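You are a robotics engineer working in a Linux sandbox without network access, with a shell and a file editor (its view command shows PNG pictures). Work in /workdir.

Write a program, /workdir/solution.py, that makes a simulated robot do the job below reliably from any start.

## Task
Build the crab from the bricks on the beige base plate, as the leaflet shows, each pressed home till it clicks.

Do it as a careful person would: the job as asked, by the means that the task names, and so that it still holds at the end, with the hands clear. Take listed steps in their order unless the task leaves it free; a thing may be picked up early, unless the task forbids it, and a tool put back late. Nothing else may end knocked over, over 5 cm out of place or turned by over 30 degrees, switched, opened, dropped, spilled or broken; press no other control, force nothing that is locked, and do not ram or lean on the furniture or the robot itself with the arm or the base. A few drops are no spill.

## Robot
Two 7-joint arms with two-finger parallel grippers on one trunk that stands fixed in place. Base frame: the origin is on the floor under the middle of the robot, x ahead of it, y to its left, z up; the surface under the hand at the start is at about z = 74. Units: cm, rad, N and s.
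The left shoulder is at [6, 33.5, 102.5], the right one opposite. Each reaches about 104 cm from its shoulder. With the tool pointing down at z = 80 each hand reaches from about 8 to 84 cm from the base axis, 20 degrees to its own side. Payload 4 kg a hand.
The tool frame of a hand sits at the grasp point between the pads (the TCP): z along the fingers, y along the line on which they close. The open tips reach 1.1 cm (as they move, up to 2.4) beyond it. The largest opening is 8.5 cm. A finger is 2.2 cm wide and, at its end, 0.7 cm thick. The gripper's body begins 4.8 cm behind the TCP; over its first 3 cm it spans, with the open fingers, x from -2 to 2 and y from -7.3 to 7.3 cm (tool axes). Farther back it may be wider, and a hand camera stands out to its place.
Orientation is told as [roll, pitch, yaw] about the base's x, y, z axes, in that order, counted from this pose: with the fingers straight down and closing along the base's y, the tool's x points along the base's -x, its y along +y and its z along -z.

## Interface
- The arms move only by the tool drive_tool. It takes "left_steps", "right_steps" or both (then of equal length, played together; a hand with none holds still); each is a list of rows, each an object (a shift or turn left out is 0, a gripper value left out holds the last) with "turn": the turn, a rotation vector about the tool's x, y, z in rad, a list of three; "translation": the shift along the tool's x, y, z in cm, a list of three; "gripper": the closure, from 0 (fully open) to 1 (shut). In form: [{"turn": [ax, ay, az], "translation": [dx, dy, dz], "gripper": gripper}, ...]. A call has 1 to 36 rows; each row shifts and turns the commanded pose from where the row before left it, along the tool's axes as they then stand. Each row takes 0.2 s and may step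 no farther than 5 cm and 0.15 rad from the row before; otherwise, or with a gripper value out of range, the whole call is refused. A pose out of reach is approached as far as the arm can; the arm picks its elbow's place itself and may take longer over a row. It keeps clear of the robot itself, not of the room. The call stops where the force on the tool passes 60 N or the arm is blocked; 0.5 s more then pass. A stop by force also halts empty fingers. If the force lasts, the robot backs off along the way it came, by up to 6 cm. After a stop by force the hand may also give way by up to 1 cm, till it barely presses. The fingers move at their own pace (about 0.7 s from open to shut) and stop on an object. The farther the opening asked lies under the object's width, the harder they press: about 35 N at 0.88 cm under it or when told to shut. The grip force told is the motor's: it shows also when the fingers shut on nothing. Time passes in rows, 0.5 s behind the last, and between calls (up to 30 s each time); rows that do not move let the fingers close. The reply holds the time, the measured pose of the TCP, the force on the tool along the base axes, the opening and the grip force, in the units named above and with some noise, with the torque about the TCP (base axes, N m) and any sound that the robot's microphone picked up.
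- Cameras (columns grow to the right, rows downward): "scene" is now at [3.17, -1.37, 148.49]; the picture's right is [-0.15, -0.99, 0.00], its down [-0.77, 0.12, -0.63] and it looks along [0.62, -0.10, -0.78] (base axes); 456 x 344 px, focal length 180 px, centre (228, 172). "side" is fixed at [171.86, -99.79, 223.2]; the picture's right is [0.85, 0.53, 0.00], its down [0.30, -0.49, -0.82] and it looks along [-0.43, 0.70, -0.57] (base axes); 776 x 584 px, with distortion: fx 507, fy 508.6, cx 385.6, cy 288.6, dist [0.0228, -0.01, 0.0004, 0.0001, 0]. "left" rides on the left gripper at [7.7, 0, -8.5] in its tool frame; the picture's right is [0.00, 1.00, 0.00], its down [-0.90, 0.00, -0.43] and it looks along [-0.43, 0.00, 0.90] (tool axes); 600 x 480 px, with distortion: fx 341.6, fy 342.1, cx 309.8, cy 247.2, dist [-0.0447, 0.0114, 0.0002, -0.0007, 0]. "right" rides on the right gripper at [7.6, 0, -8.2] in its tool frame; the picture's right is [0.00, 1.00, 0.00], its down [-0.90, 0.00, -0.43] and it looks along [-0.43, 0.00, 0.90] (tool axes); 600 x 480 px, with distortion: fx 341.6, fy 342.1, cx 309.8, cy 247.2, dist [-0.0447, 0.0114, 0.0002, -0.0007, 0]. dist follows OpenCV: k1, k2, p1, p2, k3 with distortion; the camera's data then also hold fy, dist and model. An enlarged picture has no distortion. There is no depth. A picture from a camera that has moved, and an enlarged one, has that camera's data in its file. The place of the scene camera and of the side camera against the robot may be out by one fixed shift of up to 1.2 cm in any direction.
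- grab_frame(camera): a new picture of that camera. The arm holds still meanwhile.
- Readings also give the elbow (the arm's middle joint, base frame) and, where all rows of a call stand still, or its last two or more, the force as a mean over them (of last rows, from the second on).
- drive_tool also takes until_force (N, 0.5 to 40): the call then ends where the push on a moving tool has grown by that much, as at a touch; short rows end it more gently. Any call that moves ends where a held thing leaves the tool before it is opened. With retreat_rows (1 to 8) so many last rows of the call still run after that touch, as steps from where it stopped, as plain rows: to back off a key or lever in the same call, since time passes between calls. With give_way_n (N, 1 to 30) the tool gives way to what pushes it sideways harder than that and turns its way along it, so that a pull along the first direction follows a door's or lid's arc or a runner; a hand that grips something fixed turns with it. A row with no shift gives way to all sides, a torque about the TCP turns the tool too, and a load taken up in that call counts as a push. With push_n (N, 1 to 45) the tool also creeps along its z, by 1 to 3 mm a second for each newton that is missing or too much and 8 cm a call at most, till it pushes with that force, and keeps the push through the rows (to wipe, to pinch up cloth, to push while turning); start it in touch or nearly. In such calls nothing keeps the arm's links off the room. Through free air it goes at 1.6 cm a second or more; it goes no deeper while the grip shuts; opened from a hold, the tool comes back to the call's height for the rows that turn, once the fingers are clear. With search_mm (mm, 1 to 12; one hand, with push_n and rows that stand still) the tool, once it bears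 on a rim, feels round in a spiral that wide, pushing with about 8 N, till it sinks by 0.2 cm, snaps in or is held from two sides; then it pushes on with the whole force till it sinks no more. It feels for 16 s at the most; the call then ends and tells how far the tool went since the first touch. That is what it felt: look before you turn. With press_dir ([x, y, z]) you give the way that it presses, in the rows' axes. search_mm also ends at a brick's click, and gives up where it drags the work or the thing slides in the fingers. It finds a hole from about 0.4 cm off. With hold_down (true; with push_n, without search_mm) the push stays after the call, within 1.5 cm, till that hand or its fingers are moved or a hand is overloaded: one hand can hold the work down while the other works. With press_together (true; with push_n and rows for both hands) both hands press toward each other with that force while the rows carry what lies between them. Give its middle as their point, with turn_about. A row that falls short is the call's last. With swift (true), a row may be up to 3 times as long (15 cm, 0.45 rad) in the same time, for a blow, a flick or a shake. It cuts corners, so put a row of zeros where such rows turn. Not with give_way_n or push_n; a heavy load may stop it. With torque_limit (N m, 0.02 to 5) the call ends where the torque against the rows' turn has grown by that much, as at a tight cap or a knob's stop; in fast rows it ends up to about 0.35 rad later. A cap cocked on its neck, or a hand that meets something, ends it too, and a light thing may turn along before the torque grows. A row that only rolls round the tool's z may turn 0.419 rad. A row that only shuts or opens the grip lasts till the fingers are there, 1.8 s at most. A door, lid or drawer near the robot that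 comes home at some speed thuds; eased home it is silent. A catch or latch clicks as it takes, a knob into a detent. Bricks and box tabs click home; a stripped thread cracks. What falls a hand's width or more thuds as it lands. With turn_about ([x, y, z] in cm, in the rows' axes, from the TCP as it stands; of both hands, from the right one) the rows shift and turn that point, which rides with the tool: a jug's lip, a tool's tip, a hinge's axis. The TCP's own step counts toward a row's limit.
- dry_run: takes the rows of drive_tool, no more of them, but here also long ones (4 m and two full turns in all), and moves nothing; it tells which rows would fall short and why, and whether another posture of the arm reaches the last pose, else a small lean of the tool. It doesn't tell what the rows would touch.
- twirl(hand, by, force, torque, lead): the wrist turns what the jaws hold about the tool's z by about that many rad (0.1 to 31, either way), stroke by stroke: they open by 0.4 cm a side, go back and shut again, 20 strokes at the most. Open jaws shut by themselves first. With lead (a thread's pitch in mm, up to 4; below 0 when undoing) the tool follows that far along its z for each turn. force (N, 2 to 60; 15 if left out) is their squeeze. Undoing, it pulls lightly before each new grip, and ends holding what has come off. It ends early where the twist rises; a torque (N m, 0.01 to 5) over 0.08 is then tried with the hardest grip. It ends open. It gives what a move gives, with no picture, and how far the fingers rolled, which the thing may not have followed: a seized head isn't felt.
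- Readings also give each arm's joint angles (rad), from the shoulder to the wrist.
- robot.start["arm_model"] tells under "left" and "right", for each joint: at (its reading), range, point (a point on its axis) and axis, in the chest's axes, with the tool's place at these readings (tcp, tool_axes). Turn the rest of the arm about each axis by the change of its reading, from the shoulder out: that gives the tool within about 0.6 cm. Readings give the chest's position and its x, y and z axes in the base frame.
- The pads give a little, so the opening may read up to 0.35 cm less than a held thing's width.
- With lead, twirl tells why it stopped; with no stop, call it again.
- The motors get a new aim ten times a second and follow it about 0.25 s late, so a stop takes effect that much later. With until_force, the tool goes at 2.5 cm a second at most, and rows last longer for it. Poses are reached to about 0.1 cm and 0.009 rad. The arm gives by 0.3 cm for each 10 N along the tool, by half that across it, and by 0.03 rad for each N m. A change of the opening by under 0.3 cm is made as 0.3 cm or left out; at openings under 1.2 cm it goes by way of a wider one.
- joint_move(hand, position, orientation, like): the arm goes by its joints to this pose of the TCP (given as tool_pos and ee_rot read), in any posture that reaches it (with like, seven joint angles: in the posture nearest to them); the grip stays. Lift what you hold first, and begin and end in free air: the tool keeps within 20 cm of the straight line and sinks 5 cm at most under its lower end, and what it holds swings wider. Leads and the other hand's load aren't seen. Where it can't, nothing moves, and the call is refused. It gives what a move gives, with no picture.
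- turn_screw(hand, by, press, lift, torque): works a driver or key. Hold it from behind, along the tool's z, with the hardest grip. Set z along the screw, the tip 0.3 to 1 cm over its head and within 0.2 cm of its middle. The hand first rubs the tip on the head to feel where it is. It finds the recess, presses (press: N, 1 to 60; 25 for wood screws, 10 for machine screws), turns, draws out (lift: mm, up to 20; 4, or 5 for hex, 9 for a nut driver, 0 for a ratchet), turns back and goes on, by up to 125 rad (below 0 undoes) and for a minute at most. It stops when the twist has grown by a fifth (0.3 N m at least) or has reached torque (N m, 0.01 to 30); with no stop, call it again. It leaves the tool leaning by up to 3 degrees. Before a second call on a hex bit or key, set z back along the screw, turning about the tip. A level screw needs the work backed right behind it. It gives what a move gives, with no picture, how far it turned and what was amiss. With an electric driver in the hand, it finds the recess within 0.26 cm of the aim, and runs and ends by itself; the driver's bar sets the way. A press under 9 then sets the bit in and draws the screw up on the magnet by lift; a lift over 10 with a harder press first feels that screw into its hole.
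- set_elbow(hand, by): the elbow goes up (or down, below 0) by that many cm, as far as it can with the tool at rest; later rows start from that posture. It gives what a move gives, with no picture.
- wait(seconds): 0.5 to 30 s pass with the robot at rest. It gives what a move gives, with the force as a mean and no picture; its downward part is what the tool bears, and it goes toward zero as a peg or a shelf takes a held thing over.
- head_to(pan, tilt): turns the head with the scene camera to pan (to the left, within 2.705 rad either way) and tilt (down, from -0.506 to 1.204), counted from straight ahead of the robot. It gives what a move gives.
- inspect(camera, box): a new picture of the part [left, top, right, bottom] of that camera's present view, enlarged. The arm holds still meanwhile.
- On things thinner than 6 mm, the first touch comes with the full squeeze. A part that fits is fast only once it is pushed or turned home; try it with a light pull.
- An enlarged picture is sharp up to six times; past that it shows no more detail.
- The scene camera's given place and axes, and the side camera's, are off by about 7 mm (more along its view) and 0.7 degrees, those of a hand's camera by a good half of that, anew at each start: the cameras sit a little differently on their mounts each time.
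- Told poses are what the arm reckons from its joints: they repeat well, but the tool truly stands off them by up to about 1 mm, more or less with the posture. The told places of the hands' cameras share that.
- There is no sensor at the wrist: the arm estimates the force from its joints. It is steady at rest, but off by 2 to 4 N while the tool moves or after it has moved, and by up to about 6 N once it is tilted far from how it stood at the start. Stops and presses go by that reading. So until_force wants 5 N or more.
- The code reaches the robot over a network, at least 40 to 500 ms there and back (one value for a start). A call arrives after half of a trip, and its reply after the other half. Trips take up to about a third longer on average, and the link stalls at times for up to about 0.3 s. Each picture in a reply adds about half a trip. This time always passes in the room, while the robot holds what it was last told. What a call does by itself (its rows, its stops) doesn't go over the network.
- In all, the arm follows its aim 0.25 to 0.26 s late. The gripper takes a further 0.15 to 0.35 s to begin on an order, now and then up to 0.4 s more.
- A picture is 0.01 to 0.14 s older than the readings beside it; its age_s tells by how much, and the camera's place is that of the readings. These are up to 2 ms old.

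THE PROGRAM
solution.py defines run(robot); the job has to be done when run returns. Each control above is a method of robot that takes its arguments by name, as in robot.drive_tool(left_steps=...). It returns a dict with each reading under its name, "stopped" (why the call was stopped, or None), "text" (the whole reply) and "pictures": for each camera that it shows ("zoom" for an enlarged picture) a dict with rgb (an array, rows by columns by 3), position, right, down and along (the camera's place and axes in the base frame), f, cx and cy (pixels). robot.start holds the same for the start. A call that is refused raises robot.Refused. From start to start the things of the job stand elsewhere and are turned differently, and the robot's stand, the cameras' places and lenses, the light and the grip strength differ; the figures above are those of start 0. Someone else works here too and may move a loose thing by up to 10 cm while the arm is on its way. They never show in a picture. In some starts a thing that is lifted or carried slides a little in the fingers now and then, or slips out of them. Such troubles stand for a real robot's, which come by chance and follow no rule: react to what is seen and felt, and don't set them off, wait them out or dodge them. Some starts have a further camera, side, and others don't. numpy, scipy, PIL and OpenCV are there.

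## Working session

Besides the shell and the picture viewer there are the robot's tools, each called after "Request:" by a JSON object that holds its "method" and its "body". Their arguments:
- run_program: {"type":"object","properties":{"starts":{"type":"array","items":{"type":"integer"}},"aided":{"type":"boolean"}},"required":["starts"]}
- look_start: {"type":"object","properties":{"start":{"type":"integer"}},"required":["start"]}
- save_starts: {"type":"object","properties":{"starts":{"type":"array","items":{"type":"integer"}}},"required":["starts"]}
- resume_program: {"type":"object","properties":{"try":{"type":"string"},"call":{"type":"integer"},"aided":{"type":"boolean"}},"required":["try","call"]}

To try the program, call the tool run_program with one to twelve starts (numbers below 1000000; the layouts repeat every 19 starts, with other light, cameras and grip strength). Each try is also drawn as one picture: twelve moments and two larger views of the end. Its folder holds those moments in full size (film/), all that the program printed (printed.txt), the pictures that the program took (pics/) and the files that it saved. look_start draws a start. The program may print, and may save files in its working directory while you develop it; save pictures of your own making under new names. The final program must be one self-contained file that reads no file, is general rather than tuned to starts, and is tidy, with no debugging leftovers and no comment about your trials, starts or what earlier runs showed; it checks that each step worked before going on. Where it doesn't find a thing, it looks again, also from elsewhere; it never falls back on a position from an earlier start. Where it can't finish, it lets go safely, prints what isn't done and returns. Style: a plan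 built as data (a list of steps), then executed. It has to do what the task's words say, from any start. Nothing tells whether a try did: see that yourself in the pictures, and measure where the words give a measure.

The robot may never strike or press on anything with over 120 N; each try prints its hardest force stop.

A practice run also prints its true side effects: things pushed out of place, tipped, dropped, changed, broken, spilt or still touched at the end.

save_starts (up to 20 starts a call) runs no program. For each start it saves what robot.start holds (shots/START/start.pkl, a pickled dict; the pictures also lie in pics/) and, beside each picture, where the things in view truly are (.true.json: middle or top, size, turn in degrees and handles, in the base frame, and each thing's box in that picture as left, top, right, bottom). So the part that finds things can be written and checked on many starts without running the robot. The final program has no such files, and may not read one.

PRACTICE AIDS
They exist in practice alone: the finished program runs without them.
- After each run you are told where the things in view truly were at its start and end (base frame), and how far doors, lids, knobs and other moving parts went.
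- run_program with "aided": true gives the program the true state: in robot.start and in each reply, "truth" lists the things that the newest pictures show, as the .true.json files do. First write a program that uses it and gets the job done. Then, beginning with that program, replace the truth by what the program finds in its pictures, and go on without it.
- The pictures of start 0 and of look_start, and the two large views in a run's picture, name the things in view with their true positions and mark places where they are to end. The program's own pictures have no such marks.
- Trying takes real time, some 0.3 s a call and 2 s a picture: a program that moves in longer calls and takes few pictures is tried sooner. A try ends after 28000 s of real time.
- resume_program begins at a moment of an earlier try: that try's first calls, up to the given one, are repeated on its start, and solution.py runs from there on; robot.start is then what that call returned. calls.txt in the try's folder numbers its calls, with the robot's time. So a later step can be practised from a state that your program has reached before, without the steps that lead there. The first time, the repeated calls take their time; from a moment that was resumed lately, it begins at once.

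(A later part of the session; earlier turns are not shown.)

```bash
cd /workdir && cat src/3_hand* && cat src/5_grips*
```

```text
# ------------------------------------------------------------------ the arms

FINGERS_DOWN = pose(rotation=np.diag([-1.0, 1.0, -1.0]))
MAX_WIDTH = 8.5
WRIST_LENGTH, ARM_LENGTH = 31.0, 72.6
USUAL_JOINTS = [-0.3, 0.55, -0.9, 1.45, 0.45, 1.35, 2.5]    # the elbow out, the wrist near its stop


def tip_length(width):
    """How far the fingertips reach beyond the TCP at this opening."""
    return np.sqrt(5.715 ** 2 - (width / 2 - 0.55) ** 2) - 3.34


def hand_hulls(width, margin=0.0):
    """Convex pieces (tool axes) that enclose the pads, the links and the palm."""
    tip, half = tip_length(width), width / 2
    pad = [(half - margin, tip + margin / 2), (half + 0.75 + margin, tip + margin / 2),
           (half + 1.5 + margin, tip - 1.2), (half + 2.0 + margin, tip - 3.9), (half - margin, tip - 3.9)]
    links = [(half + 0.3 - margin, tip - 3.7), (half + 2.3 + margin, tip - 3.7), (half + 4.2 + margin, tip - 4.0),
             (half / 2 + 5.3 + margin, -8), (1.2 - margin, -8), (min(half, 1.6) - margin, -5.2)]
    hulls = [[(x, side * y, z) for x in (-depth - margin / 2, depth + margin / 2) for y, z in outline]
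             for side in (1, -1) for outline, depth in ((pad, 1.1), (links, 1.45))]
    return hulls + [[(x, y, z) for x in (-2, 2) for y in (-4, 4) for z in (-4.8, -8)]]


def upright(x, y, z, yaw):
    """The pose of a tool that points straight down; at yaw 0 its camera is on the robot's side."""
    return flat(x, y, z, yaw) @ FINGERS_DOWN


class Hand:
    def __init__(self, robot, name):
        self.robot, self.name, self.side = robot, name, 1 if name == 'left' else -1
        self.readings = robot.start
        self.shoulder = np.add(robot.start['chest position'], robot.start['arm_model'][name]['point'][1])
        self.aim = self.tool
        self.correction, self.table = np.eye(4), TABLE_HEIGHT
        picture = robot.grab_frame(camera=name)['pictures'][name]
        axes = np.array([picture['right'], picture['down'], picture['along']]).T
        self.mount = np.linalg.inv(self.tool) @ pose(picture['position'], Rotation.from_matrix(axes).as_matrix())
        self.box = [0, 0, *picture['rgb'].shape[1::-1]]
        self.calibrated = self.parked = self.clicked = False
        self.idle_force = self.force
        if self.readings[name + '_joint angles'][6] < 0:
            self.settle()

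    @property
    def tool(self):
        rotation = Rotation.from_euler('xyz', self.readings[self.name + '_ee_rot']).as_matrix()
        return pose(self.readings[self.name + '_tool_pos'], rotation) @ FINGERS_DOWN

    @property
    def width(self):
        return self.readings[self.name + '_width']

    @property
    def force(self):
        return np.array(self.readings[self.name + '_wrist_force'])

    @property
    def fell_short(self):
        return 'out of reach' in self.readings['text']

    def outward(self, position):
        way = np.r_[position[:2] - self.shoulder[:2], 0]
        return way / np.linalg.norm(way)

    def bearing(self, position):
        way = self.outward(position)
        return np.arctan2(way[1], way[0])

    def winding(self, T):
        """How far the wrist is turned away from its stop at the tool pose T."""
        return (self.side * (yaw_of(T @ FINGERS_DOWN) - self.bearing(T[:3, 3])) + 0.35) % (2 * np.pi) - 0.35

    def slack(self, T):
        """By how much the arm could stretch farther at the tool pose T."""
        return ARM_LENGTH - np.linalg.norm(T[:3, 3] - WRIST_LENGTH * T[:3, 2] - self.shoulder)

    def reaches(self, T):
        """Whether the arm takes the tool pose T within its length and the ranges of its wrist."""
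        out = self.outward(T[:3, 3])
        leans_out, leans_across = T[:3, 2] @ out, self.side * T[:3, 2] @ np.cross(out, UP)
        return self.slack(T) > 0 and 0.1 < self.winding(T) < 5.6 and -0.35 < leans_out < 0.7 and leans_across > -0.62

    def stands_at(self, T):
        return np.linalg.norm(step_between(self.tool, T) * (1, 1, 1, 10, 10, 10)) < 2

    def facing_out(self, x, y, z, lean=0.0, winding=0.4):
        """An easy tool pose with the camera toward the shoulder and the fingers leant outward."""
        T = upright(x, y, z, self.bearing(np.array([x, y])) + self.side * winding)
        return nudged(T, np.r_[0, 0, 0, lean * np.cross(self.outward(T[:3, 3]), UP)])

    def drive(self, rows, **options):
        """Runs rows; True unless the call was stopped."""
        self.parked = False
        for first in range(0, len(rows), 36):
            self.readings = self.robot.drive_tool(**{self.name + '_steps': rows[first:first + 36]}, **options)
            self.clicked |= 'click' in str(self.readings.get('heard', ''))
            if self.readings['stopped'] or self.fell_short:
                self.aim = self.tool
                return not self.readings['stopped']
        return True

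    def settle(self):
        """Rises and takes the arm's usual posture, from which the wrist has its whole turn before it."""
        self.move(at_height(self.aim, max(self.aim[2, 3], self.table + 20)))
        with contextlib.suppress(self.robot.Refused):
            self.readings = self.robot.joint_move(hand=self.name, position=[50, 24 * self.side, 102],
                                                  orientation=[0, 0, 0], like=USUAL_JOINTS)
        self.aim = self.tool

    def line(self, A, B, pace):
        """Tool poses from A to B; the wrist turns the way that does not pass its stop."""
        yaws = [self.bearing(T[:3, 3]) + self.side * self.winding(T) for T in (A, B)]
        leans = [turn_vector(T[:3, :3] @ upright(0, 0, 0, yaw)[:3, :3].T) for T, yaw in zip((A, B), yaws)]
        count = int(max(np.linalg.norm(B[:3, 3] - A[:3, 3]) / pace,
                        (abs(yaws[1] - yaws[0]) + np.linalg.norm(leans[1] - leans[0])) / 0.14)) + 1
        return [nudged(upright(*state[:4]), np.r_[0, 0, 0, state[4:]]) for state in
                np.linspace(np.r_[A[:3, 3], yaws[0], leans[0]], np.r_[B[:3, 3], yaws[1], leans[1]], count + 1)[1:]]

    def move(self, *stages, width=None, pace=4.0, rest=0, **options):
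        """Goes through the stages: tool poses, or openings to wait for. width is taken on the way."""
        rows = []
        for stage in stages:
            if np.isscalar(stage):
                rows.append({'gripper': closure(stage)})
                continue
            for T in self.line(self.aim, stage, pace):
                step = np.linalg.inv(self.aim) @ T
                rows.append({'translation': step[:3, 3].tolist(), 'turn': turn_vector(step[:3, :3]).tolist()})
                self.aim = T
        if width is not None:
            rows[0]['gripper'] = closure(width)
        return self.drive(rows + [{}] * rest, **options)

    def aim_for(self, goal):
        """The aim that brings the tool to a goal nearby, allowing for how far it now stands off its aim."""
        step = step_between(self.tool, goal)
        return nudged(self.aim, np.r_[step[:3], step[3:] * (np.linalg.norm(step[3:]) > 0.006)])

    def feel(self, goal, beyond, force=5.0):
        """Comes straight down on the goal and at most this far beyond it; True if it met something."""
        aim, self.idle_force = self.aim_for(goal), self.force
        over, end = at_height(aim, self.aim[2, 3] - 0.1), shifted(aim, -beyond * UP)
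        return not self.move(over, end, pace=0.35, until_force=force)

    def loaded(self, aim, depth, sag=0.39):
        """The aim lowered against a support, and drawn back by as much as the arm then sags and leans outward."""
        out = self.outward(aim[:3, 3])
        return nudged(aim, -depth * np.r_[UP + sag * out, 0.012 * np.cross(out, UP)])

    def push(self, limit, travel=1.0):
        """Pushes down till a brick clicks or the force or the travel is reached; then eases off."""
        stand = self.tool
        for _ in range(9):
            force, drift = self.force - self.idle_force, step_between(stand, self.tool)
            if self.clicked or force[2] > limit - 3 or -drift[2] > travel:
                break
            steer = np.r_[0.01 * force[:2] - 0.4 * drift[:2], 0, -0.5 * drift[3:5], 0]
            self.move(self.loaded(nudged(self.aim, steer), min((limit - force[2]) / 14, 0.7)), pace=0.4, rest=2)
        self.move(at_height(stand, self.tool[2, 3] + 0.05), pace=1.5)

    def look(self):
        picture = self.robot.inspect(camera=self.name, box=self.box)['pictures']['zoom']
        return View(picture, self.mount, self.correction, hand_hulls(self.width, 0.12 if self.calibrated else 0.6))


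def closure(width):
    return float(np.clip(1 - width / MAX_WIDTH, 0, 1))

# ------------------------------------------------------------------ gripping

TIP_HEIGHT = 0.7      # of the fingertips over the underside of a gripped brick
FINGER_PLAY = 1.3     # by which the open fingers are wider than what they are to grip
GRIP_WIDTH = MAX_WIDTH - FINGER_PLAY   # the most that is gripped
STUD_SPAN = PITCH + 2 * STUD_R         # across two rows of studs
LOOK_BACK = 9.0       # how far a hand stands off a brick to look at it
LEANS = (-0.62, 1.2)  # how far a hand can lean over the table; above 0 its camera is on the upper side

# tool: the hand's pose; brick: the brick's pose that goes with it; width: of what is gripped.
Grip = namedtuple('Grip', 'tool brick width')


def hand_points(width):
    """Points (tool axes) on the parts of a hand that may meet something beside a brick."""
    tip, half = tip_length(width), width / 2
    corners = np.array([(0, 0), (0.75, 0), (1.4, -1.2), (1.9, -3.5), (4.0, -4.0)]) + (half, tip)
    outline = np.vstack([np.linspace(a, b, 4) for a, b in zip(corners, corners[1:])])
    fingers = [(x, side * y, z) for x in (-1.1, 0, 1.1) for side in (1, -1) for y, z in outline]
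    camera = [(x, y, -6.5) for x in (5, 8, 11) for y in (-2.5, 0, 2.5)]
    body = [(x, y, z) for z, r in ((-4.8, 2), (-8, 4), (-12, 4.6), (-16, 4.6)) for x in (-r, r) for y in (-3, 0, 3)]
    return np.array(fingers + camera + body)


def hold_pose(kind, spin, slide=0.0):
    """The tool's pose in a brick's axes, and the width that it grips."""
    width = 2 * kind.shape.size[int(abs(np.cos(spin)) > 0.5)]
    return upright(kind.hold + slide, 0, TIP_HEIGHT + tip_length(width), spin), width


def stud_hold_pose(spin):
    """The same for a grip on the studs."""
    return upright(0, 0, BRICK_H + tip_length(STUD_SPAN) - 0.08, spin), STUD_SPAN


def press_places(kind):
    """Where the shut fingertips press a brick (its axes): over its middle first, then toward either end."""
    x, y, top = kind.shape.size
    if kind is RED_LONG_SLOPE:
        return list(np.array([(1.1, 0, BRICK_H - 0.33), (1.8, 0, BRICK_H - 0.61), (-1.4, 0, top)]))
    middle = np.array([kind.shape.studs[:, 0].mean() / 2, 0, top])
    along = np.array([x - PITCH, 0, 0] if x > y else [0, y - PITCH, 0]).clip(0)
    return [middle, middle + along, middle - along]


def likenesses(brick):
    """The poses at which a brick looks just as it lies."""
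    return [brick.pose @ flat(0, 0, 0, yaw) for yaw in np.arange(0, 2 * np.pi - 0.01, brick.kind.period)]


def nearest_likeness(brick, T):
    """That pose of the brick whose heading is nearest to T's."""
    if brick.kind is BLACK_ROUND:
        return brick.pose @ flat(0, 0, 0, yaw_of(T) - yaw_of(brick.pose))
    return min(likenesses(brick), key=lambda like: abs(wrap(yaw_of(like) - yaw_of(T))))


def lies_on(brick, seat):
    """Whether a brick is in its seat or rests on the studs right over it."""
    offset = step_between(shifted(seat, STUD_H / 2 * UP), nearest_likeness(brick, seat))
    return (abs(offset) < (0.4, 0.4, STUD_H, 0.08, 0.08, 0.1)).all()


def backed(tool, by):
    return tool @ pose((0, 0, -by))


def leaned(hand, grip):
    """The grip with the fingers leant outward as far as the arm needs to reach it; None if it cannot."""
    tip = tip_length(grip.width)
    point, axis = apply(grip.tool, (0, 0, tip)), np.cross(hand.outward(grip.tool[:3, 3]), UP)
    for lean in np.arange(0, 0.7, 0.02):
        rotation = turn(lean * axis) @ grip.tool[:3, :3]
        dip = ((grip.width + FINGER_PLAY) / 2 + 0.75) * abs(rotation[2, 1]) + 1.1 * abs(rotation[2, 0])
        tool = backed(pose(point + max(0, hand.table + dip + 0.1 - point[2]) * UP, rotation), tip)
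        if min(hand.slack(tool), hand.slack(backed(tool, LOOK_BACK))) > 0:
            return grip._replace(tool=tool) if hand.reaches(tool) else None
    return None


def resting(held):
    """The best way to set a held brick down: what is then left to do, and the tool's pose over the spot.

    The brick goes upright if the hand can lean far enough for it to fall that way; otherwise it is
    stood on a side, from where one or two more grips right it.
    """
    shape, options = held.kind.shape, []
    # Each way to lie: the brick's axis that points up, the work left, and how far it may fall into place.
    ways = [(UP, 0, 0.8 * np.arctan(shape.size[:2] @ abs(held.pose[1, 1::-1]))), (-UP, 6, 0.8)]
    ways += [(sign * np.eye(3)[axis], 2 + 2 * (2 * shape.size[1 - axis] > GRIP_WIDTH) + 0.1 * shape.size[axis], 0.1)
             for axis, sign in ((0, 1), (0, -1), (1, 1), (1, -1)) if not (held.kind.hold and (axis, sign) == (0, -1))]
    for up, work, may_fall in ways:
        x, y, z = held.pose[:3, :3] @ up
        fall = np.clip(np.arctan2(x, -z), *LEANS) - np.arctan2(x, -z)
        rotation = Rotation.align_vectors([UP], [up])[0].as_matrix() @ held.pose[:3, :3].T @ turn((0, fall, 0))
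        options.append((work + abs(fall) + 7 * (abs(fall) > may_fall) + 20 * (abs(y) > 0.7), pose(rotation=rotation)))
    work, tool = min(options, key=lambda option: option[0])
    middle, points = apply(tool @ held.pose, shape.size * UP / 2), apply(tool @ held.pose, shape.outer)
    return work, shifted(tool, -np.r_[middle[:2], points[:, 2].min()])


def righting_grips(brick):
    """Grips on a brick in any attitude, with costs: low if they hold well and then leave the brick upright."""
    kind, shape, T = brick.kind, brick.kind.shape, brick.pose
    if kind is BLACK_ROUND:
        T = T @ flat(0, 0, 0, np.arctan2(-T[2, 0], T[2, 1]))
    if not kind.hold and kind is not BLACK_ROUND and tilt_of(T) < 0.3:
        for hold, width in map(stud_hold_pose, (0, np.pi)):
            yield 0.6, Grip(T @ hold, T, width)
    skin, normals, areas = shape.skin(np.random.default_rng(0), 800)
    for axis, sign, lean in itertools.product(range(3), (1, -1), (LEANS[0], -0.4, 0, 0.3)):
        y, width = sign * T[:3, axis], shape.size[axis] * (2 if axis < 2 else 1)
        if abs(y[2]) > 0.65 or width > GRIP_WIDTH:
            continue
        x = np.cross(UP, y) / np.linalg.norm(y[:2])
        centred = pose(apply(T, shape.size * UP / 2), np.c_[x, y, np.cross(x, y)] @ turn((0, lean, 0)))
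        for aside, depth in itertools.product((-2.4, -1.2, -0.6, 0, 0.6, 1.2, 2.4), (-1.0, -0.4, 0.2, 0.8)):
            tool = centred @ pose((aside, 0, depth - tip_length(width)))
            held = Thing(kind, np.linalg.inv(tool) @ T)
            points = apply(held.pose, skin)
            under_pad = (abs(points[:, 0]) < 1.0) & (points[:, 2] < tip_length(width) - 0.1)
            hold = min(areas[under_pad & (side * normals[:, axis] > 0.85)].sum() for side in (1, -1))
            if hold > 0.6:
                work, rest = resting(held)
                if apply(rest, hand_points(width + FINGER_PLAY))[:, 2].min() > 0.2:
                    awkward = 0.5 * abs(lean) + abs(y[2]) + 0.3 * (1 + rest[2, 2]) + 0.15 * abs(aside) + (axis == 2)
                    yield work + awkward - 0.5 * min(hold, 2.5), Grip(tool, T, width)
```

```bash
cd /workdir && sed -n 262,405p src/6_job.py
```

```text
            for T, (spin, slide) in itertools.product(poses, holds):
                hold, width = hold_pose(kind, spin, slide=slide)
                grip = leaned(hand, Grip(T @ hold, T, width))
                if grip:
                    room, (lean, skew) = self.room_for(hand, grip, brick), abs(grip.tool[2, :2])
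                    turning = abs(hand.winding(grip.tool) - hand.winding(hand.aim))
                    effort = width + turning + 4 * (hand is not self.builder)
                    askew = 6 * skew + 20 * max(skew - 0.15, 0) + 2 * lean + 0.5 * abs(slide)
                    options.append((askew + 0.05 * effort - 4 * min(room, 0.6) + 10 * (room < 0), (hand, brick, grip)))
        if not options:
            raise Stuck('the %s lies out of reach' % bricks[0].kind.name)
        return self.choose(options)[1]

    def look_closely(self, hand, brick, grip):
        """Looks at a brick from over its grip; returns the grip fitted to where the brick truly lies."""
        self.travel(hand, backed(grip.tool, LOOK_BACK), width=min(grip.width + FINGER_PLAY + 1, MAX_WIDTH))
        view, seen = self.look(hand)
        if all(apart(thing.pose, brick.pose) > 1.5 for thing in seen):
            # Glare may hide a brick's colour, but not its edges.
            spins = brick.kind is not BLACK_ROUND
            result = fit([view], alone(brick.kind), brick.pose, level(1, 0.1, 0.005, 0.3 * spins), 0.6, 0.15 * spins)
            if min(result.outline, result.support) > 0.55:
                seen = [Thing(brick.kind, result.pose)]
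        for found in seen:
            if found.kind is brick.kind and apart(found.pose, brick.pose) < 1.5:
                T = nearest_likeness(found, grip.brick)
                T = at_height(T, np.clip(T[2, 3], hand.table - 0.1, hand.table + 0.1))
                if abs(wrap(yaw_of(T) - yaw_of(grip.brick))) < 0.2:
                    return Grip(T @ np.linalg.inv(grip.brick) @ grip.tool, T, grip.width)
        self.scene.forget(brick.pose, seen)
        if suitability(view, [brick])[0] > 0.3 and all(apart(thing.pose, brick.pose) > 3 for thing in seen):
            self.strays.append(brick)
        raise Setback('the %s is not where it was seen' % brick.kind.name)

    def pick(self, hand, brick, grip):
        grip = self.look_closely(hand, brick, grip)
        self.grasp(hand, brick.kind, grip)
        self.scene.forget(grip.brick)

    def shift_grip_to_studs(self):
        """Lets go of a brick's sides, which has left it centred, and sets the fingertips on it beside the studs."""
        hand, kind, brick = self.holder, self.held.kind, self.holder.tool @ self.held.pose
        opening = STUD_SPAN + 0.42
        grip = Grip(at_height(hand.tool, brick[2, 3] + BRICK_H + tip_length(opening)), brick, STUD_SPAN)
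        self.holder = self.held = None
        self.scene.bricks.append(Thing(kind, brick))
        hand.move(hand.width + 0.7, shifted(hand.aim_for(grip.tool), 1.1 * UP), opening, pace=1.5)
        hand.feel(grip.tool, 0.7)
        sunk = (grip.tool - hand.tool)[2, 3]
        if not -0.27 < sunk < 0.4:
            hand.move(backed(hand.aim, 3))
            raise Setback('the fingertips missed the top of the %s' % kind.name)
        if sunk > 0.16:     # over the rounded rim
            hand.move(shifted(hand.aim, sunk * UP), rest=1)
        self.close_on(hand, kind, grip)
        self.scene.forget(brick)

    def grasp(self, hand, kind, grip):
        """Lowers the open fingers to either side of a brick, or of its studs, and shuts them."""
        opening = min(grip.width + FINGER_PLAY, MAX_WIDTH)
        nearest = apply(np.linalg.inv(grip.tool) @ grip.brick, kind.shape.outer)[:, 2].min()
        over = 0.8 + tip_length(opening) - nearest
        hand.move(backed(grip.tool, over), width=opening, rest=2)
        for _ in range(3):
            aim = hand.aim_for(grip.tool)
            if not hand.move(backed(aim, over - 0.2), aim, pace=0.5, until_force=8):
                hand.move(backed(hand.aim, 4))
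                raise Setback('the fingers met something beside the %s' % kind.name)
            if grip.width != STUD_SPAN or abs((grip.tool - hand.tool)[2, 3]) < 0.05:
                break
        self.close_on(hand, kind, grip)

    def close_on(self, hand, kind, grip):
        hand.move(0)
        if not -0.45 < hand.width - grip.width < 0.5:
            hand.move(max(grip.width, hand.width) + FINGER_PLAY, backed(hand.aim, 4))
            raise Setback('the fingers missed the %s' % kind.name)
        # The pads centre the brick between them and square it up, unless they caught it askew.
        held = np.linalg.inv(hand.tool) @ grip.brick
        across = max((*held[:3, :3].T, *-held[:3, :3].T), key=lambda axis: axis[1])
        squaring = np.cross(across, (0, 1, 0)) * (1 if hand.width < grip.width + 0.1 else 0.5)
        middle = apply(held, kind.shape.size * UP / 2) * (1, 0, 1)
        held = pose(middle, turn(squaring) @ held[:3, :3]) @ pose(-kind.shape.size * UP / 2)
        self.holder, self.held, self.held_width = hand, Thing(kind, held), hand.width

    def find_spot(self, hand, held, width, avoid=(), step=None):
        """The tool pose for putting a held brick down in the clear; with a step, where the builder can take it."""
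        room, edge = self.scene.free_room([*self.scene.things(), *avoid]), self.scene.free_room([])
        work_left, rest = resting(held)
        fingers = [apply(T, hand_points(w + FINGER_PLAY)) for T, w in ((rest, width), hold_pose(held.kind, 0))]
        needed = np.vstack([footprint(*alone(held.kind))] + [points[points[:, 2] < 2.4] for points in fingers])
        if tilt_of(rest @ held.pose) > 0.1:
            needed = np.vstack([needed, 1.5 * held.kind.shape.radius * np.vstack([np.eye(3)[:2], -np.eye(3)[:2]])])
        spots = map_spots(room > 1.5)[::3]
        users = (hand, self.builder) if step else (hand,)
        farthest = np.max([np.linalg.norm(spots - user.shoulder[:2], axis=1) for user in users], axis=0)
        detour = np.linalg.norm(spots - (self.scene.work if step else hand.aim)[:2, 3], axis=1)
        ease = 0.15 * np.minimum(look_up(edge, spots), 12) - 0.025 * detour - 0.2 * np.maximum(farthest - 65, 0)
        options = []
        for yaw in np.arange(12) * np.pi / 6:
            margin = look_up(room, spots[:, None] + apply(flat(0, 0, 0, yaw), needed)[:, :2]).min(axis=1, initial=9)
            merit, found = np.minimum(margin, 2.5) + ease - 99 * (margin < 0.7) - 99 * (farthest > 70), 0
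            for i in np.argsort(-merit)[:np.clip((merit > -50).sum(), 0, 150)]:
                T = flat(*spots[i], hand.table, yaw)
                grip = Grip(T @ rest, T @ rest @ held.pose, width)
                if hand.reaches(grip.tool) and hand.reaches(backed(grip.tool, 6)) and self.room_for(hand, grip) > 0.3 \
                        and (step is None or self.building_grip(step, Thing(held.kind, T))):
                    turning = abs(hand.winding(grip.tool) - hand.winding(hand.aim))
                    # A brick that could not be turned over as it lay is put down at some other heading.
                    options.append((0.1 * turning - merit[i] + 3 * self.random.random() * (work_left > 5), grip.tool))
                    break
        return self.choose(options)[1]

    def put_down(self, avoid=(), step=None):
        hand = self.holder
        for wishes in ((avoid, step), (avoid,), ()):
            tool = self.find_spot(hand, self.held, hand.width, *wishes)
            if tool is not None:
                break
        else:
            raise Stuck('there is no room to put a brick down')
        self.travel(hand, shifted(tool, 3.1 * UP))
        hand.feel(tool, 0.6)
        self.check_hold()
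        if hand.tool[2, 3] > tool[2, 3] + 1.5:
            self.look_from(hand, hand.facing_out(*tool[:2, 3], hand.table + 14))
            raise Setback('something lies where the %s was to go' % self.held.kind.name)
        self.let_go()

    def let_go(self):
        hand, brick = self.holder, Thing(self.held.kind, self.holder.tool @ self.held.pose)
        self.holder = self.held = None
        if tilt_of(brick.pose) < 0.1:
            self.scene.bricks.append(Thing(brick.kind, flat(*brick.pose[:2, 3], hand.table, yaw_of(brick.pose))))
        else:
            self.strays.append(brick)
        hand.move(hand.width + FINGER_PLAY, backed(hand.aim, 3 + 4 * np.linalg.norm(hand.aim[:2, 2])), pace=1.5)

    def set_aside(self, brick, avoid=()):
        self.pick(*self.fetching_grip([brick]))
        self.put_down([*avoid, self.hand_over])

    def take(self, step):
        """Ends with the step's brick in the builder's hand, by way of the table where it lies awkwardly."""
```

```bash
cd /workdir && cat src/1_model.py && cat dev/shim.py dev/resume.sh dev/_stop.py dev/S dev/R
```

```text
"""Builds the brick crab on the beige base plate, step by step as the leaflet shows.

The hand cameras find the bricks by colour and measure them by fitting their edges. The arm
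nearer to the plate builds; the other one fetches the bricks that the first cannot reach.
Lengths are in cm, angles in rad, forces in N; a pose is a 4 x 4 matrix in the base frame.
"""
import contextlib
import itertools
from collections import namedtuple

import cv2
import numpy as np
from scipy.optimize import least_squares
from scipy.spatial import ConvexHull
from scipy.spatial.transform import Rotation

# ------------------------------------------------------------------ geometry

UP = np.array([0.0, 0.0, 1.0])


def pose(position=(0, 0, 0), rotation=np.eye(3)):
    T = np.eye(4)
    T[:3, :3], T[:3, 3] = rotation, position
    return T


def turn(vector):
    return Rotation.from_rotvec(vector).as_matrix()


def turn_vector(rotation):
    return Rotation.from_matrix(rotation).as_rotvec()


def flat(x, y, z, yaw):
    return pose((x, y, z), turn((0, 0, yaw)))


def yaw_of(T):
    return np.arctan2(T[1, 0], T[0, 0])


def tilt_of(T):
    return np.arccos(np.clip(T[2, 2], -1, 1))


def wrap(angle, period=2 * np.pi):
    return (angle + period / 2) % period - period / 2


def apply(T, points):
    return np.asarray(points) @ T[:3, :3].T + T[:3, 3]


def shifted(T, vector):
    return pose(T[:3, 3] + vector, T[:3, :3])


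def at_height(T, z):
    return shifted(T, (z - T[2, 3]) * UP)


def nudged(T, step):
    """T after a shift step[:3] and a turn step[3:] about its own origin, along the base axes."""
    return pose(T[:3, 3] + step[:3], turn(step[3:]) @ T[:3, :3])


def step_between(A, B):
    return np.r_[B[:3, 3] - A[:3, 3], turn_vector(B[:3, :3] @ A[:3, :3].T)]


def apart(A, B):
    return np.linalg.norm(A[:2, 3] - B[:2, 3])


# ------------------------------------------------------------------ the bricks

PITCH, BRICK_H, PLATE_H, TOE_H, PLAY = 1.6, 1.92, 0.64, 0.64, 0.02
STUD_H, STUD_R, BORE_R, TUBE_R, WALL = 0.42, 0.465, 0.29, 0.66, 0.31
OTHER, TABLE, RED, ORANGE, BEIGE, WHITE, BLACK, UNSEEN = range(8)


class Shape:
    """A convex body with hollow studs on top and tubes below, its origin in the middle of its underside."""

    def __init__(self, corners, studs, tubes=()):
        self.corners = np.array(corners, float)
        self.size = self.corners.max(axis=0) + STUD_H * UP
        self.radius = np.linalg.norm(self.corners[:, :2], axis=1).max()
        self.studs = np.array([(x, y, self.size[2]) for x, y in studs])
        ring = np.array([(np.cos(a), np.sin(a), 0) for a in np.arange(16) * np.pi / 8])
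        self.outer = np.vstack([self.corners] + [stud + STUD_R * ring[::2] for stud in self.studs])
        self.outer = self.outer[ConvexHull(self.outer).vertices]
        self.hull = hull = ConvexHull(self.corners)
        self.planes = np.unique(hull.equations.round(6), axis=0)
        # Samples along all edges: point, direction, and the normals of the two faces that meet.
        samples = []
        for i, face in enumerate(hull.simplices):
            for k, j in enumerate(hull.neighbors[i]):
                normals = hull.equations[[i, j], :3]
                if i < j and normals[0] @ normals[1] < 0.9999:
                    a, b = self.corners[np.delete(face, k)]
                    length = np.linalg.norm(b - a)
                    count = max(1, int(length / 0.15))
                    samples += [(a + (b - a) * (n + 0.5) / count, (b - a) / length, *normals) for n in range(count)]
        self.body_samples = len(samples)
        samples += [(point - WALL * (a + b + UP), tangent, -UP, -(a + b + UP)) for point, tangent, a, b in samples[::2]
                    if point[2] < 0.01 and abs(point @ tangent) < self.size @ abs(tangent) - WALL]
        circles = [(stud, UP, STUD_R, BORE_R) for stud in self.studs]
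        circles += [((x, y, 0), -UP, TUBE_R, STUD_R) for x, y in tubes]
        samples += [(centre + radius * out, np.cross(UP, out), face, side * out)
                    for centre, face, *radii in circles for radius, side in zip(radii, (1, -1)) for out in ring]
        self.points, self.tangents, self.face1, self.face2 = np.array(samples).transpose(1, 0, 2)

    def skin(self, random, count):
        """Points strewn over the body's faces, with their normals and the area that each stands for."""
        triangles = self.corners[self.hull.simplices]
        areas = np.linalg.norm(np.cross(*(triangles[:, 1:] - triangles[:, :1]).transpose(1, 0, 2)), axis=1) / 2
        faces = np.searchsorted(np.cumsum(areas), (np.arange(count) + 0.5) / count * areas.sum())
        points = (random.dirichlet((1, 1, 1), count)[..., None] * triangles[faces]).sum(axis=1)
        return points, self.hull.equations[faces, :3], np.full(count, areas.sum() / count)


def block(nx, ny, height=BRICK_H, sloped=False):
    """A brick of nx by ny studs; a sloped one falls toward +x and keeps one row of studs."""
    hx, hy = nx * PITCH / 2 - PLAY, ny * PITCH / 2 - PLAY
    top = [(PITCH - nx * PITCH / 2, height), (hx, TOE_H)] if sloped else [(hx, height)]
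    side = [(-hx, 0), (-hx, height), *top, (hx, 0)]
    studs = [((i - (nx - 1) / 2) * PITCH, (j - (ny - 1) / 2) * PITCH)
             for i in range(1 if sloped else nx) for j in range(ny)]
    tubes = [((i - nx / 2) * PITCH, (j - ny / 2) * PITCH)
             for i in range(1, nx) for j in range(1, ny) if height == BRICK_H]
    return Shape([(x, y, z) for x, z in side for y in (-hy, hy)], studs, tubes)


def cylinder():
    """A round brick, less what its rounded rims take off its contour."""
    r, angles = PITCH / 2 - 2 * PLAY, np.arange(64) * np.pi / 32
    return Shape([(r * np.cos(a), r * np.sin(a), z) for a in angles for z in (2 * PLAY, BRICK_H)], [(0, 0)])


# period: the least turn about z after which the brick looks the same; hold: where along x it is gripped.
Kind = namedtuple('Kind', 'name colour shape period hold')
PLATE = Kind('beige base plate', BEIGE, block(12, 10, PLATE_H), np.pi, 0)
HAND_OVER = Kind('place for handing over', TABLE, block(6, 6), np.pi, 0)
WHITE_2X4 = Kind('white 2x4 brick', WHITE, block(4, 2), np.pi, 0)
WHITE_2X2 = Kind('white 2x2 brick', WHITE, block(2, 2), np.pi / 2, 0)
ORANGE_2X4 = Kind('orange 2x4 brick', ORANGE, block(4, 2), np.pi, 0)
ORANGE_SLOPE = Kind('orange 2x2 sloped brick', ORANGE, block(2, 2, sloped=True), 2 * np.pi, -0.3)
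RED_2X4 = Kind('red 2x4 brick', RED, block(4, 2), np.pi, 0)
RED_2X6 = Kind('red 2x6 brick', RED, block(6, 2), np.pi, 0)
RED_LONG_SLOPE = Kind('red 2x3 sloped brick', RED, block(3, 2, sloped=True), 2 * np.pi, -0.6)
RED_WIDE_SLOPE = Kind('red 2x4 sloped brick', RED, block(2, 4, sloped=True), 2 * np.pi, -0.25)
BLACK_ROUND = Kind('black round brick', BLACK, cylinder(), np.pi / 6, 0)
KINDS = [WHITE_2X4, WHITE_2X2, ORANGE_2X4, ORANGE_SLOPE, RED_2X4, RED_2X6, RED_LONG_SLOPE, RED_WIDE_SLOPE, BLACK_ROUND]

# ------------------------------------------------------------------ the plan

# Columns count from the left and rows from the front of the leaflet's view from above. facing is
# the way a brick's x points. A brick that goes right beside a neighbour is held by its studs.
Step = namedtuple('Step', 'number kind columns rows layer facing by_studs', defaults=[False])
RIGHT, BACK, LEFT, FRONT = 0, np.pi / 2, np.pi, -np.pi / 2
PLAN = [
    Step(2, WHITE_2X4, (4, 7), (8, 9), 0, RIGHT),
    Step(2, WHITE_2X4, (4, 7), (4, 5), 0, RIGHT),
    Step(3, RED_LONG_SLOPE, (1, 3), (8, 9), 0, LEFT),
    Step(3, RED_LONG_SLOPE, (1, 3), (4, 5), 0, LEFT),
    Step(4, RED_LONG_SLOPE, (8, 10), (8, 9), 0, RIGHT),
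    Step(4, RED_LONG_SLOPE, (8, 10), (4, 5), 0, RIGHT),
    Step(5, ORANGE_2X4, (2, 3), (0, 3), 0, BACK),
    Step(5, ORANGE_2X4, (8, 9), (0, 3), 0, BACK),
    Step(6, ORANGE_SLOPE, (2, 3), (0, 1), 1, FRONT),
    Step(6, ORANGE_SLOPE, (8, 9), (0, 1), 1, FRONT),
    Step(7, RED_2X6, (5, 6), (4, 9), 1, BACK),
    Step(8, RED_2X6, (3, 4), (4, 9), 1, BACK, by_studs=True),
    Step(8, RED_2X6, (7, 8), (4, 9), 1, BACK, by_studs=True),
    Step(9, RED_2X4, (5, 6), (6, 9), 2, BACK),
    Step(10, RED_WIDE_SLOPE, (3, 4), (6, 9), 2, LEFT),
    Step(10, RED_WIDE_SLOPE, (7, 8), (6, 9), 2, RIGHT),
    Step(11, WHITE_2X2, (3, 4), (4, 5), 2, BACK),
    Step(11, WHITE_2X2, (7, 8), (4, 5), 2, BACK),
    Step(12, BLACK_ROUND, (4, 4), (4, 4), 3, BACK),
    Step(12, BLACK_ROUND, (7, 7), (4, 4), 3, BACK),
]


def seat_of(step):
    """The pose of a step's brick on the plate."""
    return flat((np.mean(step.columns) - 5.5) * PITCH, (np.mean(step.rows) - 4.5) * PITCH,
                PLATE_H + step.layer * BRICK_H, step.facing)


def open_side(step, built):
    """The way (plate axes) that leads off the bricks which the step's brick will touch sideways."""
    way = np.zeros(3)
    for other in (s for s in built if s.layer == step.layer):
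        spans = (step.columns, other.columns), (step.rows, other.rows)
        gaps = [max(a[0] - b[1], b[0] - a[1]) for a, b in spans]
        for axis in (0, 1):
            if gaps[axis] == 1 and gaps[1 - axis] < 1:
                way[axis] = np.sign(spans[axis][0][0] - spans[axis][1][0])
    return way

# ---- development shim
import pickle, time, traceback, functools, copyreg, os
T0=time.time()
def log(*a):
    with open('log.txt','a') as f: print(*a,file=f)
def fmt(T): return '(%.2f %.2f %.2f y%.1f t%.1f)'%(*T[:3,3],np.degrees(yaw_of(T)),np.degrees(np.arccos(min(1,abs(T[2,2])))))
def show(a):
    if isinstance(a,Hand): return a.name
    if isinstance(a,Thing): return a.kind.name+fmt(a.pose)
    if isinstance(a,Step): return 'step%d[%d]'%(a.number,PLAN.index(a))
    if isinstance(a,Grip): return 'grip'+fmt(a.tool)+'w%.2f'%a.width
    if isinstance(a,Kind): return a.name
    if isinstance(a,np.ndarray) and a.shape==(4,4): return fmt(a)
    if isinstance(a,np.ndarray): return str(a.round(3))
    if isinstance(a,(tuple,list)): return '['+','.join(show(x) for x in a[:4])+']' if len(a)<9 else '[%d]'%len(a)
    if isinstance(a,float): return '%.2f'%a
    if isinstance(a,View): return 'view#%s'%getattr(a,'call','')
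    return str(a)[:40]
class Spy:
    def __init__(s,r): s._r=r; s.n=0; s.start=r.start; s.Refused=r.Refused; s.truth=None
    def __getattr__(s,k):
        def call(**a):
            r=getattr(s._r,k)(**a); s.n+=1
            if r.get('truth'): s.truth=r['truth']
            if k=='drive_tool':
                n='left' if 'left_steps' in a else 'right'
                ex=[l[:100] for l in r['text'].split('\n') if not l.startswith(('left_','right_','chest','head','clock','stopped in row','left j','right j'))]+([r['stopped'][:18]] if 'left the' in (r['stopped'] or '') else [])
                log('    .%d %.0f'%(s.n,r['clock']),n[0],len(a[n+'_steps']),r[n+'_tool_pos'],r[n+'_ee_rot'],'F',r[n+'_wrist_force'],'w',r[n+'_width'],r[n+'_gripper_force'],(r['stopped'] or '').split('hand): ')[-1][:28],*ex)
            return r
        return call
def traced(cls,*names):
    for name in names:
        def wrap_(f,name=name):
            @functools.wraps(f)
            def g(self,*a,**k):
                log('>',name,*map(show,a),*[q+'='+show(v) for q,v in k.items()],'#%d %.0fs'%(SPY.n,time.time()-T0))
                r=f(self,*a,**k)
                if r is not None: log('<',name,show(r))
                return r
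            return g
        if hasattr(cls,name): setattr(cls,name,wrap_(getattr(cls,name)))
traced(Job,'survey','tune','look_at_work','drag_plate','pick','shift_grip_to_studs','put_down','set_aside','take','lower_to_seat','find_studs','press','recover','stand_back','righting_grip','search_for','shows_built','touch_down','grip_in_place')
_fit=fit; VERB=[False]
def fit(view,parts,T,*a,**k):
    r=_fit(view,parts,T,*a,**k)
    if VERB[0]: log('  fit',parts[0].kind.name,fmt(r.pose),'d',step_between(T,r.pose).round(3),'o%.2f e%.0f'%(r.outline,r.evidence))
    return r
def verbose(cls,*names):
    for name in names:
        def wrap_(f):
            def g(self,*a,**k):
                VERB[0]=True
                try: return f(self,*a,**k)
                finally: VERB[0]=False
            return g
        if hasattr(cls,name): setattr(cls,name,wrap_(getattr(cls,name)))
verbose(Job,'sight','stand_back')
_look=Hand.look
def look_(self):
    v=_look(self); v.call=SPY.n
    with open('views.txt','a') as f: print(repr((SPY.n,self.name,self.width,float(self.table),self.mount.round(5).tolist(),self.correction.round(5).tolist(),len(JOB.scene.built),None if JOB.scene.work is None else JOB.scene.work.round(5).tolist(),None if JOB.held is None else (JOB.held[0].name,JOB.held[1].round(5).tolist()))),file=f)
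    return v
Hand.look=look_
_update=Scene.update
def update_(self,view,*a,**k):
    r=_update(self,view,*a,**k); log('  saw #%d'%view.call,len(r),'of',len(self.bricks),'plate '+fmt(self.work) if any(t.kind is PLATE for t in r) else ''); return r
Scene.update=update_
_cal=calibrate
def calibrate(*a):
    r=_cal(*a); log('  calibration',None if r is None else step_between(np.eye(4),r).round(4),'table',a[2]); return r
ALLK={k.name:k for k in KINDS+[PLATE,HAND_OVER]}
def pack(o):
    if isinstance(o,Thing): return ('T',o.kind.name,o.pose)
    if isinstance(o,Step): return ('S',PLAN.index(o))
    if isinstance(o,list): return [pack(x) for x in o]
    return o
def unpack(o):
    if isinstance(o,tuple) and o and o[0]=='T': return Thing(ALLK[o[1]],o[2])
    if isinstance(o,tuple) and o and o[0]=='S': return PLAN[o[1]]
    if isinstance(o,list): return [unpack(x) for x in o]
    return o
def save_state(job):
    st=dict(hands=[{k:v for k,v in h.__dict__.items() if k!='robot'} for h in job.hands],scene={k:pack(v) for k,v in job.scene.__dict__.items()},
            job={k:pack(v) for k,v in job.__dict__.items() if k not in('hands','scene','builder','holder') and not callable(v)},holder=job.holder and job.hands.index(job.holder),builder=job.hands.index(job.builder))
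    import gzip; pickle.dump(st,gzip.open('state_%d.pkl'%SPY.n,'wb')); log('== state',SPY.n,'built',len(job.scene.built))
_rec=Job.recover
def rec_(self,*a):
    save_state(self); return _rec(self,*a)
Job.recover=rec_
_fs=find_stray
def find_stray(*a):
    r=_fs(*a); log('  stray',show(r),r and r.pose[2,:3].round(2)); return r
_lay=Job.lay_out
def lay_(self,*a):
    save_state(self); return _lay(self,*a)
Job.lay_out=lay_
_init=Job.__init__
def init_(self,robot):
    global JOB
    JOB=self
    if not RESUME:
        _init(self,robot)
        if HOOK: self.carry_out=lambda plan: HOOK(self)
        return
    import gzip,base64,io
    st=pickle.load(gzip.open(io.BytesIO(base64.b64decode(RESUME))))
    self.hands=[]
    for d in st['hands']:
        h=Hand.__new__(Hand); h.__dict__.update(d); h.robot=robot; self.hands.append(h)
    self.scene=Scene(); self.scene.__dict__.update({k:unpack(v) for k,v in st['scene'].items()})
    if 'top' not in st['scene']: self.scene.top=self.scene.table.copy()
    self.__dict__.update({k:unpack(v) for k,v in st['job'].items()}); self.builder=self.hands[st['builder']]
    self.holder=None if st.get('holder') is None else self.hands[st['holder']]; self.__dict__.setdefault('strays',[]); self.__dict__.setdefault('setbacks',0); self.__dict__.setdefault('random',np.random.default_rng(0))
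    self.get_ready=lambda:None
    self.carry_out=lambda plan: HOOK(self) if HOOK else [self.persist(self.build,st) for st in plan[len(self.scene.built):STOP]]
Job.__init__=init_
_run=run; RESUME=None; HOOK=None; STOP=None; N0=0
_print=print
def print(*a,**k):
    _print(*a,**k)
    if 'file' not in k: log('!!',*a)
def run(robot):
    global SPY
    SPY=Spy(robot); SPY.n=N0
    try: _run(SPY)
    except Exception: log(traceback.format_exc())
    log('end #%d %.0fs real, cpu %.0f'%(SPY.n,time.time()-T0,time.process_time()))
#!/bin/bash
# usage: resume.sh runs/012_start6 CALL [extra.py]
cd /workdir
python - "$@" <<'P'
import sys,base64
open('/workdir/dev/_resume.py','w').write('RESUME=%r\nN0=%s\n'%(base64.b64encode(open('%s/state_%s.pkl'%(sys.argv[1],sys.argv[2]),'rb').read()),sys.argv[2]))
P
python dev/build.py dev/shim.py dev/_resume.py ${@:3}
STOP=13
#!/bin/bash
# short log: S [from_call] [to_call] [run]
R=${3:-$(ls -d /workdir/runs/* | tail -1)}
python - "$R" "${1:-0}" "${2:-99999}" <<'P'
import sys,re
n=0
for l in open(sys.argv[1]+'/log.txt'):
    m=re.match(r'    \.(\d+)',l) or re.search(r'#(\d+)',l)
    if m: n=int(m.group(1))
    if int(sys.argv[2])<=n<=int(sys.argv[3]) and not l.startswith(('> look_closely','< look_at','> sight','> check_seat')):
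        l=l.replace(' brick','').replace('the force on the tool change','touch').replace(', ',' ').replace('    .','.').replace('[ ','[')
        l=re.sub(r'(?<![\d])0\.(\d)',r'.\1',re.sub(r' +',' ',l))
        print(l.rstrip()[:170])
P
#!/usr/bin/env python
# per-brick summary of runs:  R [-v] runs/...
import sys,re,ast
verbose='-v' in sys.argv
for run in [a for a in sys.argv[1:] if a!='-v']:
    L=open(run+'/log.txt').read().split('\n')
    built=0; rows={}; last=''
    fmax=0
    for l in L:
        m=re.match(r'== state (\d+) built (\d+)',l)
        if m: built=int(m.group(2)); rows.setdefault(built,dict(at=m.group(1),click=0,press=0,off='',F=0,ev=[],rings=0))
        r=rows.get(built) or rows.setdefault(-1,dict(at=0,click=0,press=0,off='',F=0,ev=[],rings=0))
        m=re.match(r'    \.(\d+) (\d+) \w (\d+).*F (\[.*?\]) w ([\d.]+) ([\d.]+)',l)
        if m:
            F=ast.literal_eval(m.group(4)); r['F']=max(r['F'],F[2]); fmax=max(fmax,sum(f*f for f in F)**.5); t=m.group(2); n=m.group(1)
            if 'click' in l: r['click']+=1; r['at_click']=F[2]
            if 'thud' in l: r['ev'].append('thud#'+n)
            if 'held thing' in l: r['ev'].append('left#'+n)
            if last=='find_studs' and int(m.group(3))>15: r['rings']+=1
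            if float(m.group(5))>1.2 and float(m.group(6))>15: grip=m.group(6)
        if l.startswith('> '): last=l.split()[1]
        if l.startswith('> press'): r['press']+=1
        if l.startswith('< stand_back'): r['off']=re.sub(r' +',' ',l[13:])
        if l.startswith('!!'): r['ev'].append('#%s '%n+l[3:].replace('trying again, as ','').replace(' brick',''))
        if l.startswith(('Traceback','  File')) or 'Error' in l: r['ev'].append(l)
    print(run,'t',t,'grip',grip,'Fmax %.0f'%fmax,[l for l in L if l.startswith('end')])
    print('  clicks',''.join(str(r['click']) for b,r in sorted(rows.items()) if b>=0),'presses',''.join(str(r['press']) for b,r in sorted(rows.items()) if b>=0),'rings',''.join(str(min(9,r['rings'])) for b,r in sorted(rows.items()) if b>=0))
    for b,r in sorted(rows.items()):
        if verbose: print('  ',b,'#%s'%r['at'],'F',r['F'],r['off'],*r['ev'])
        elif r['ev']: print('  ',b,'; '.join(r['ev'])[:600])
```

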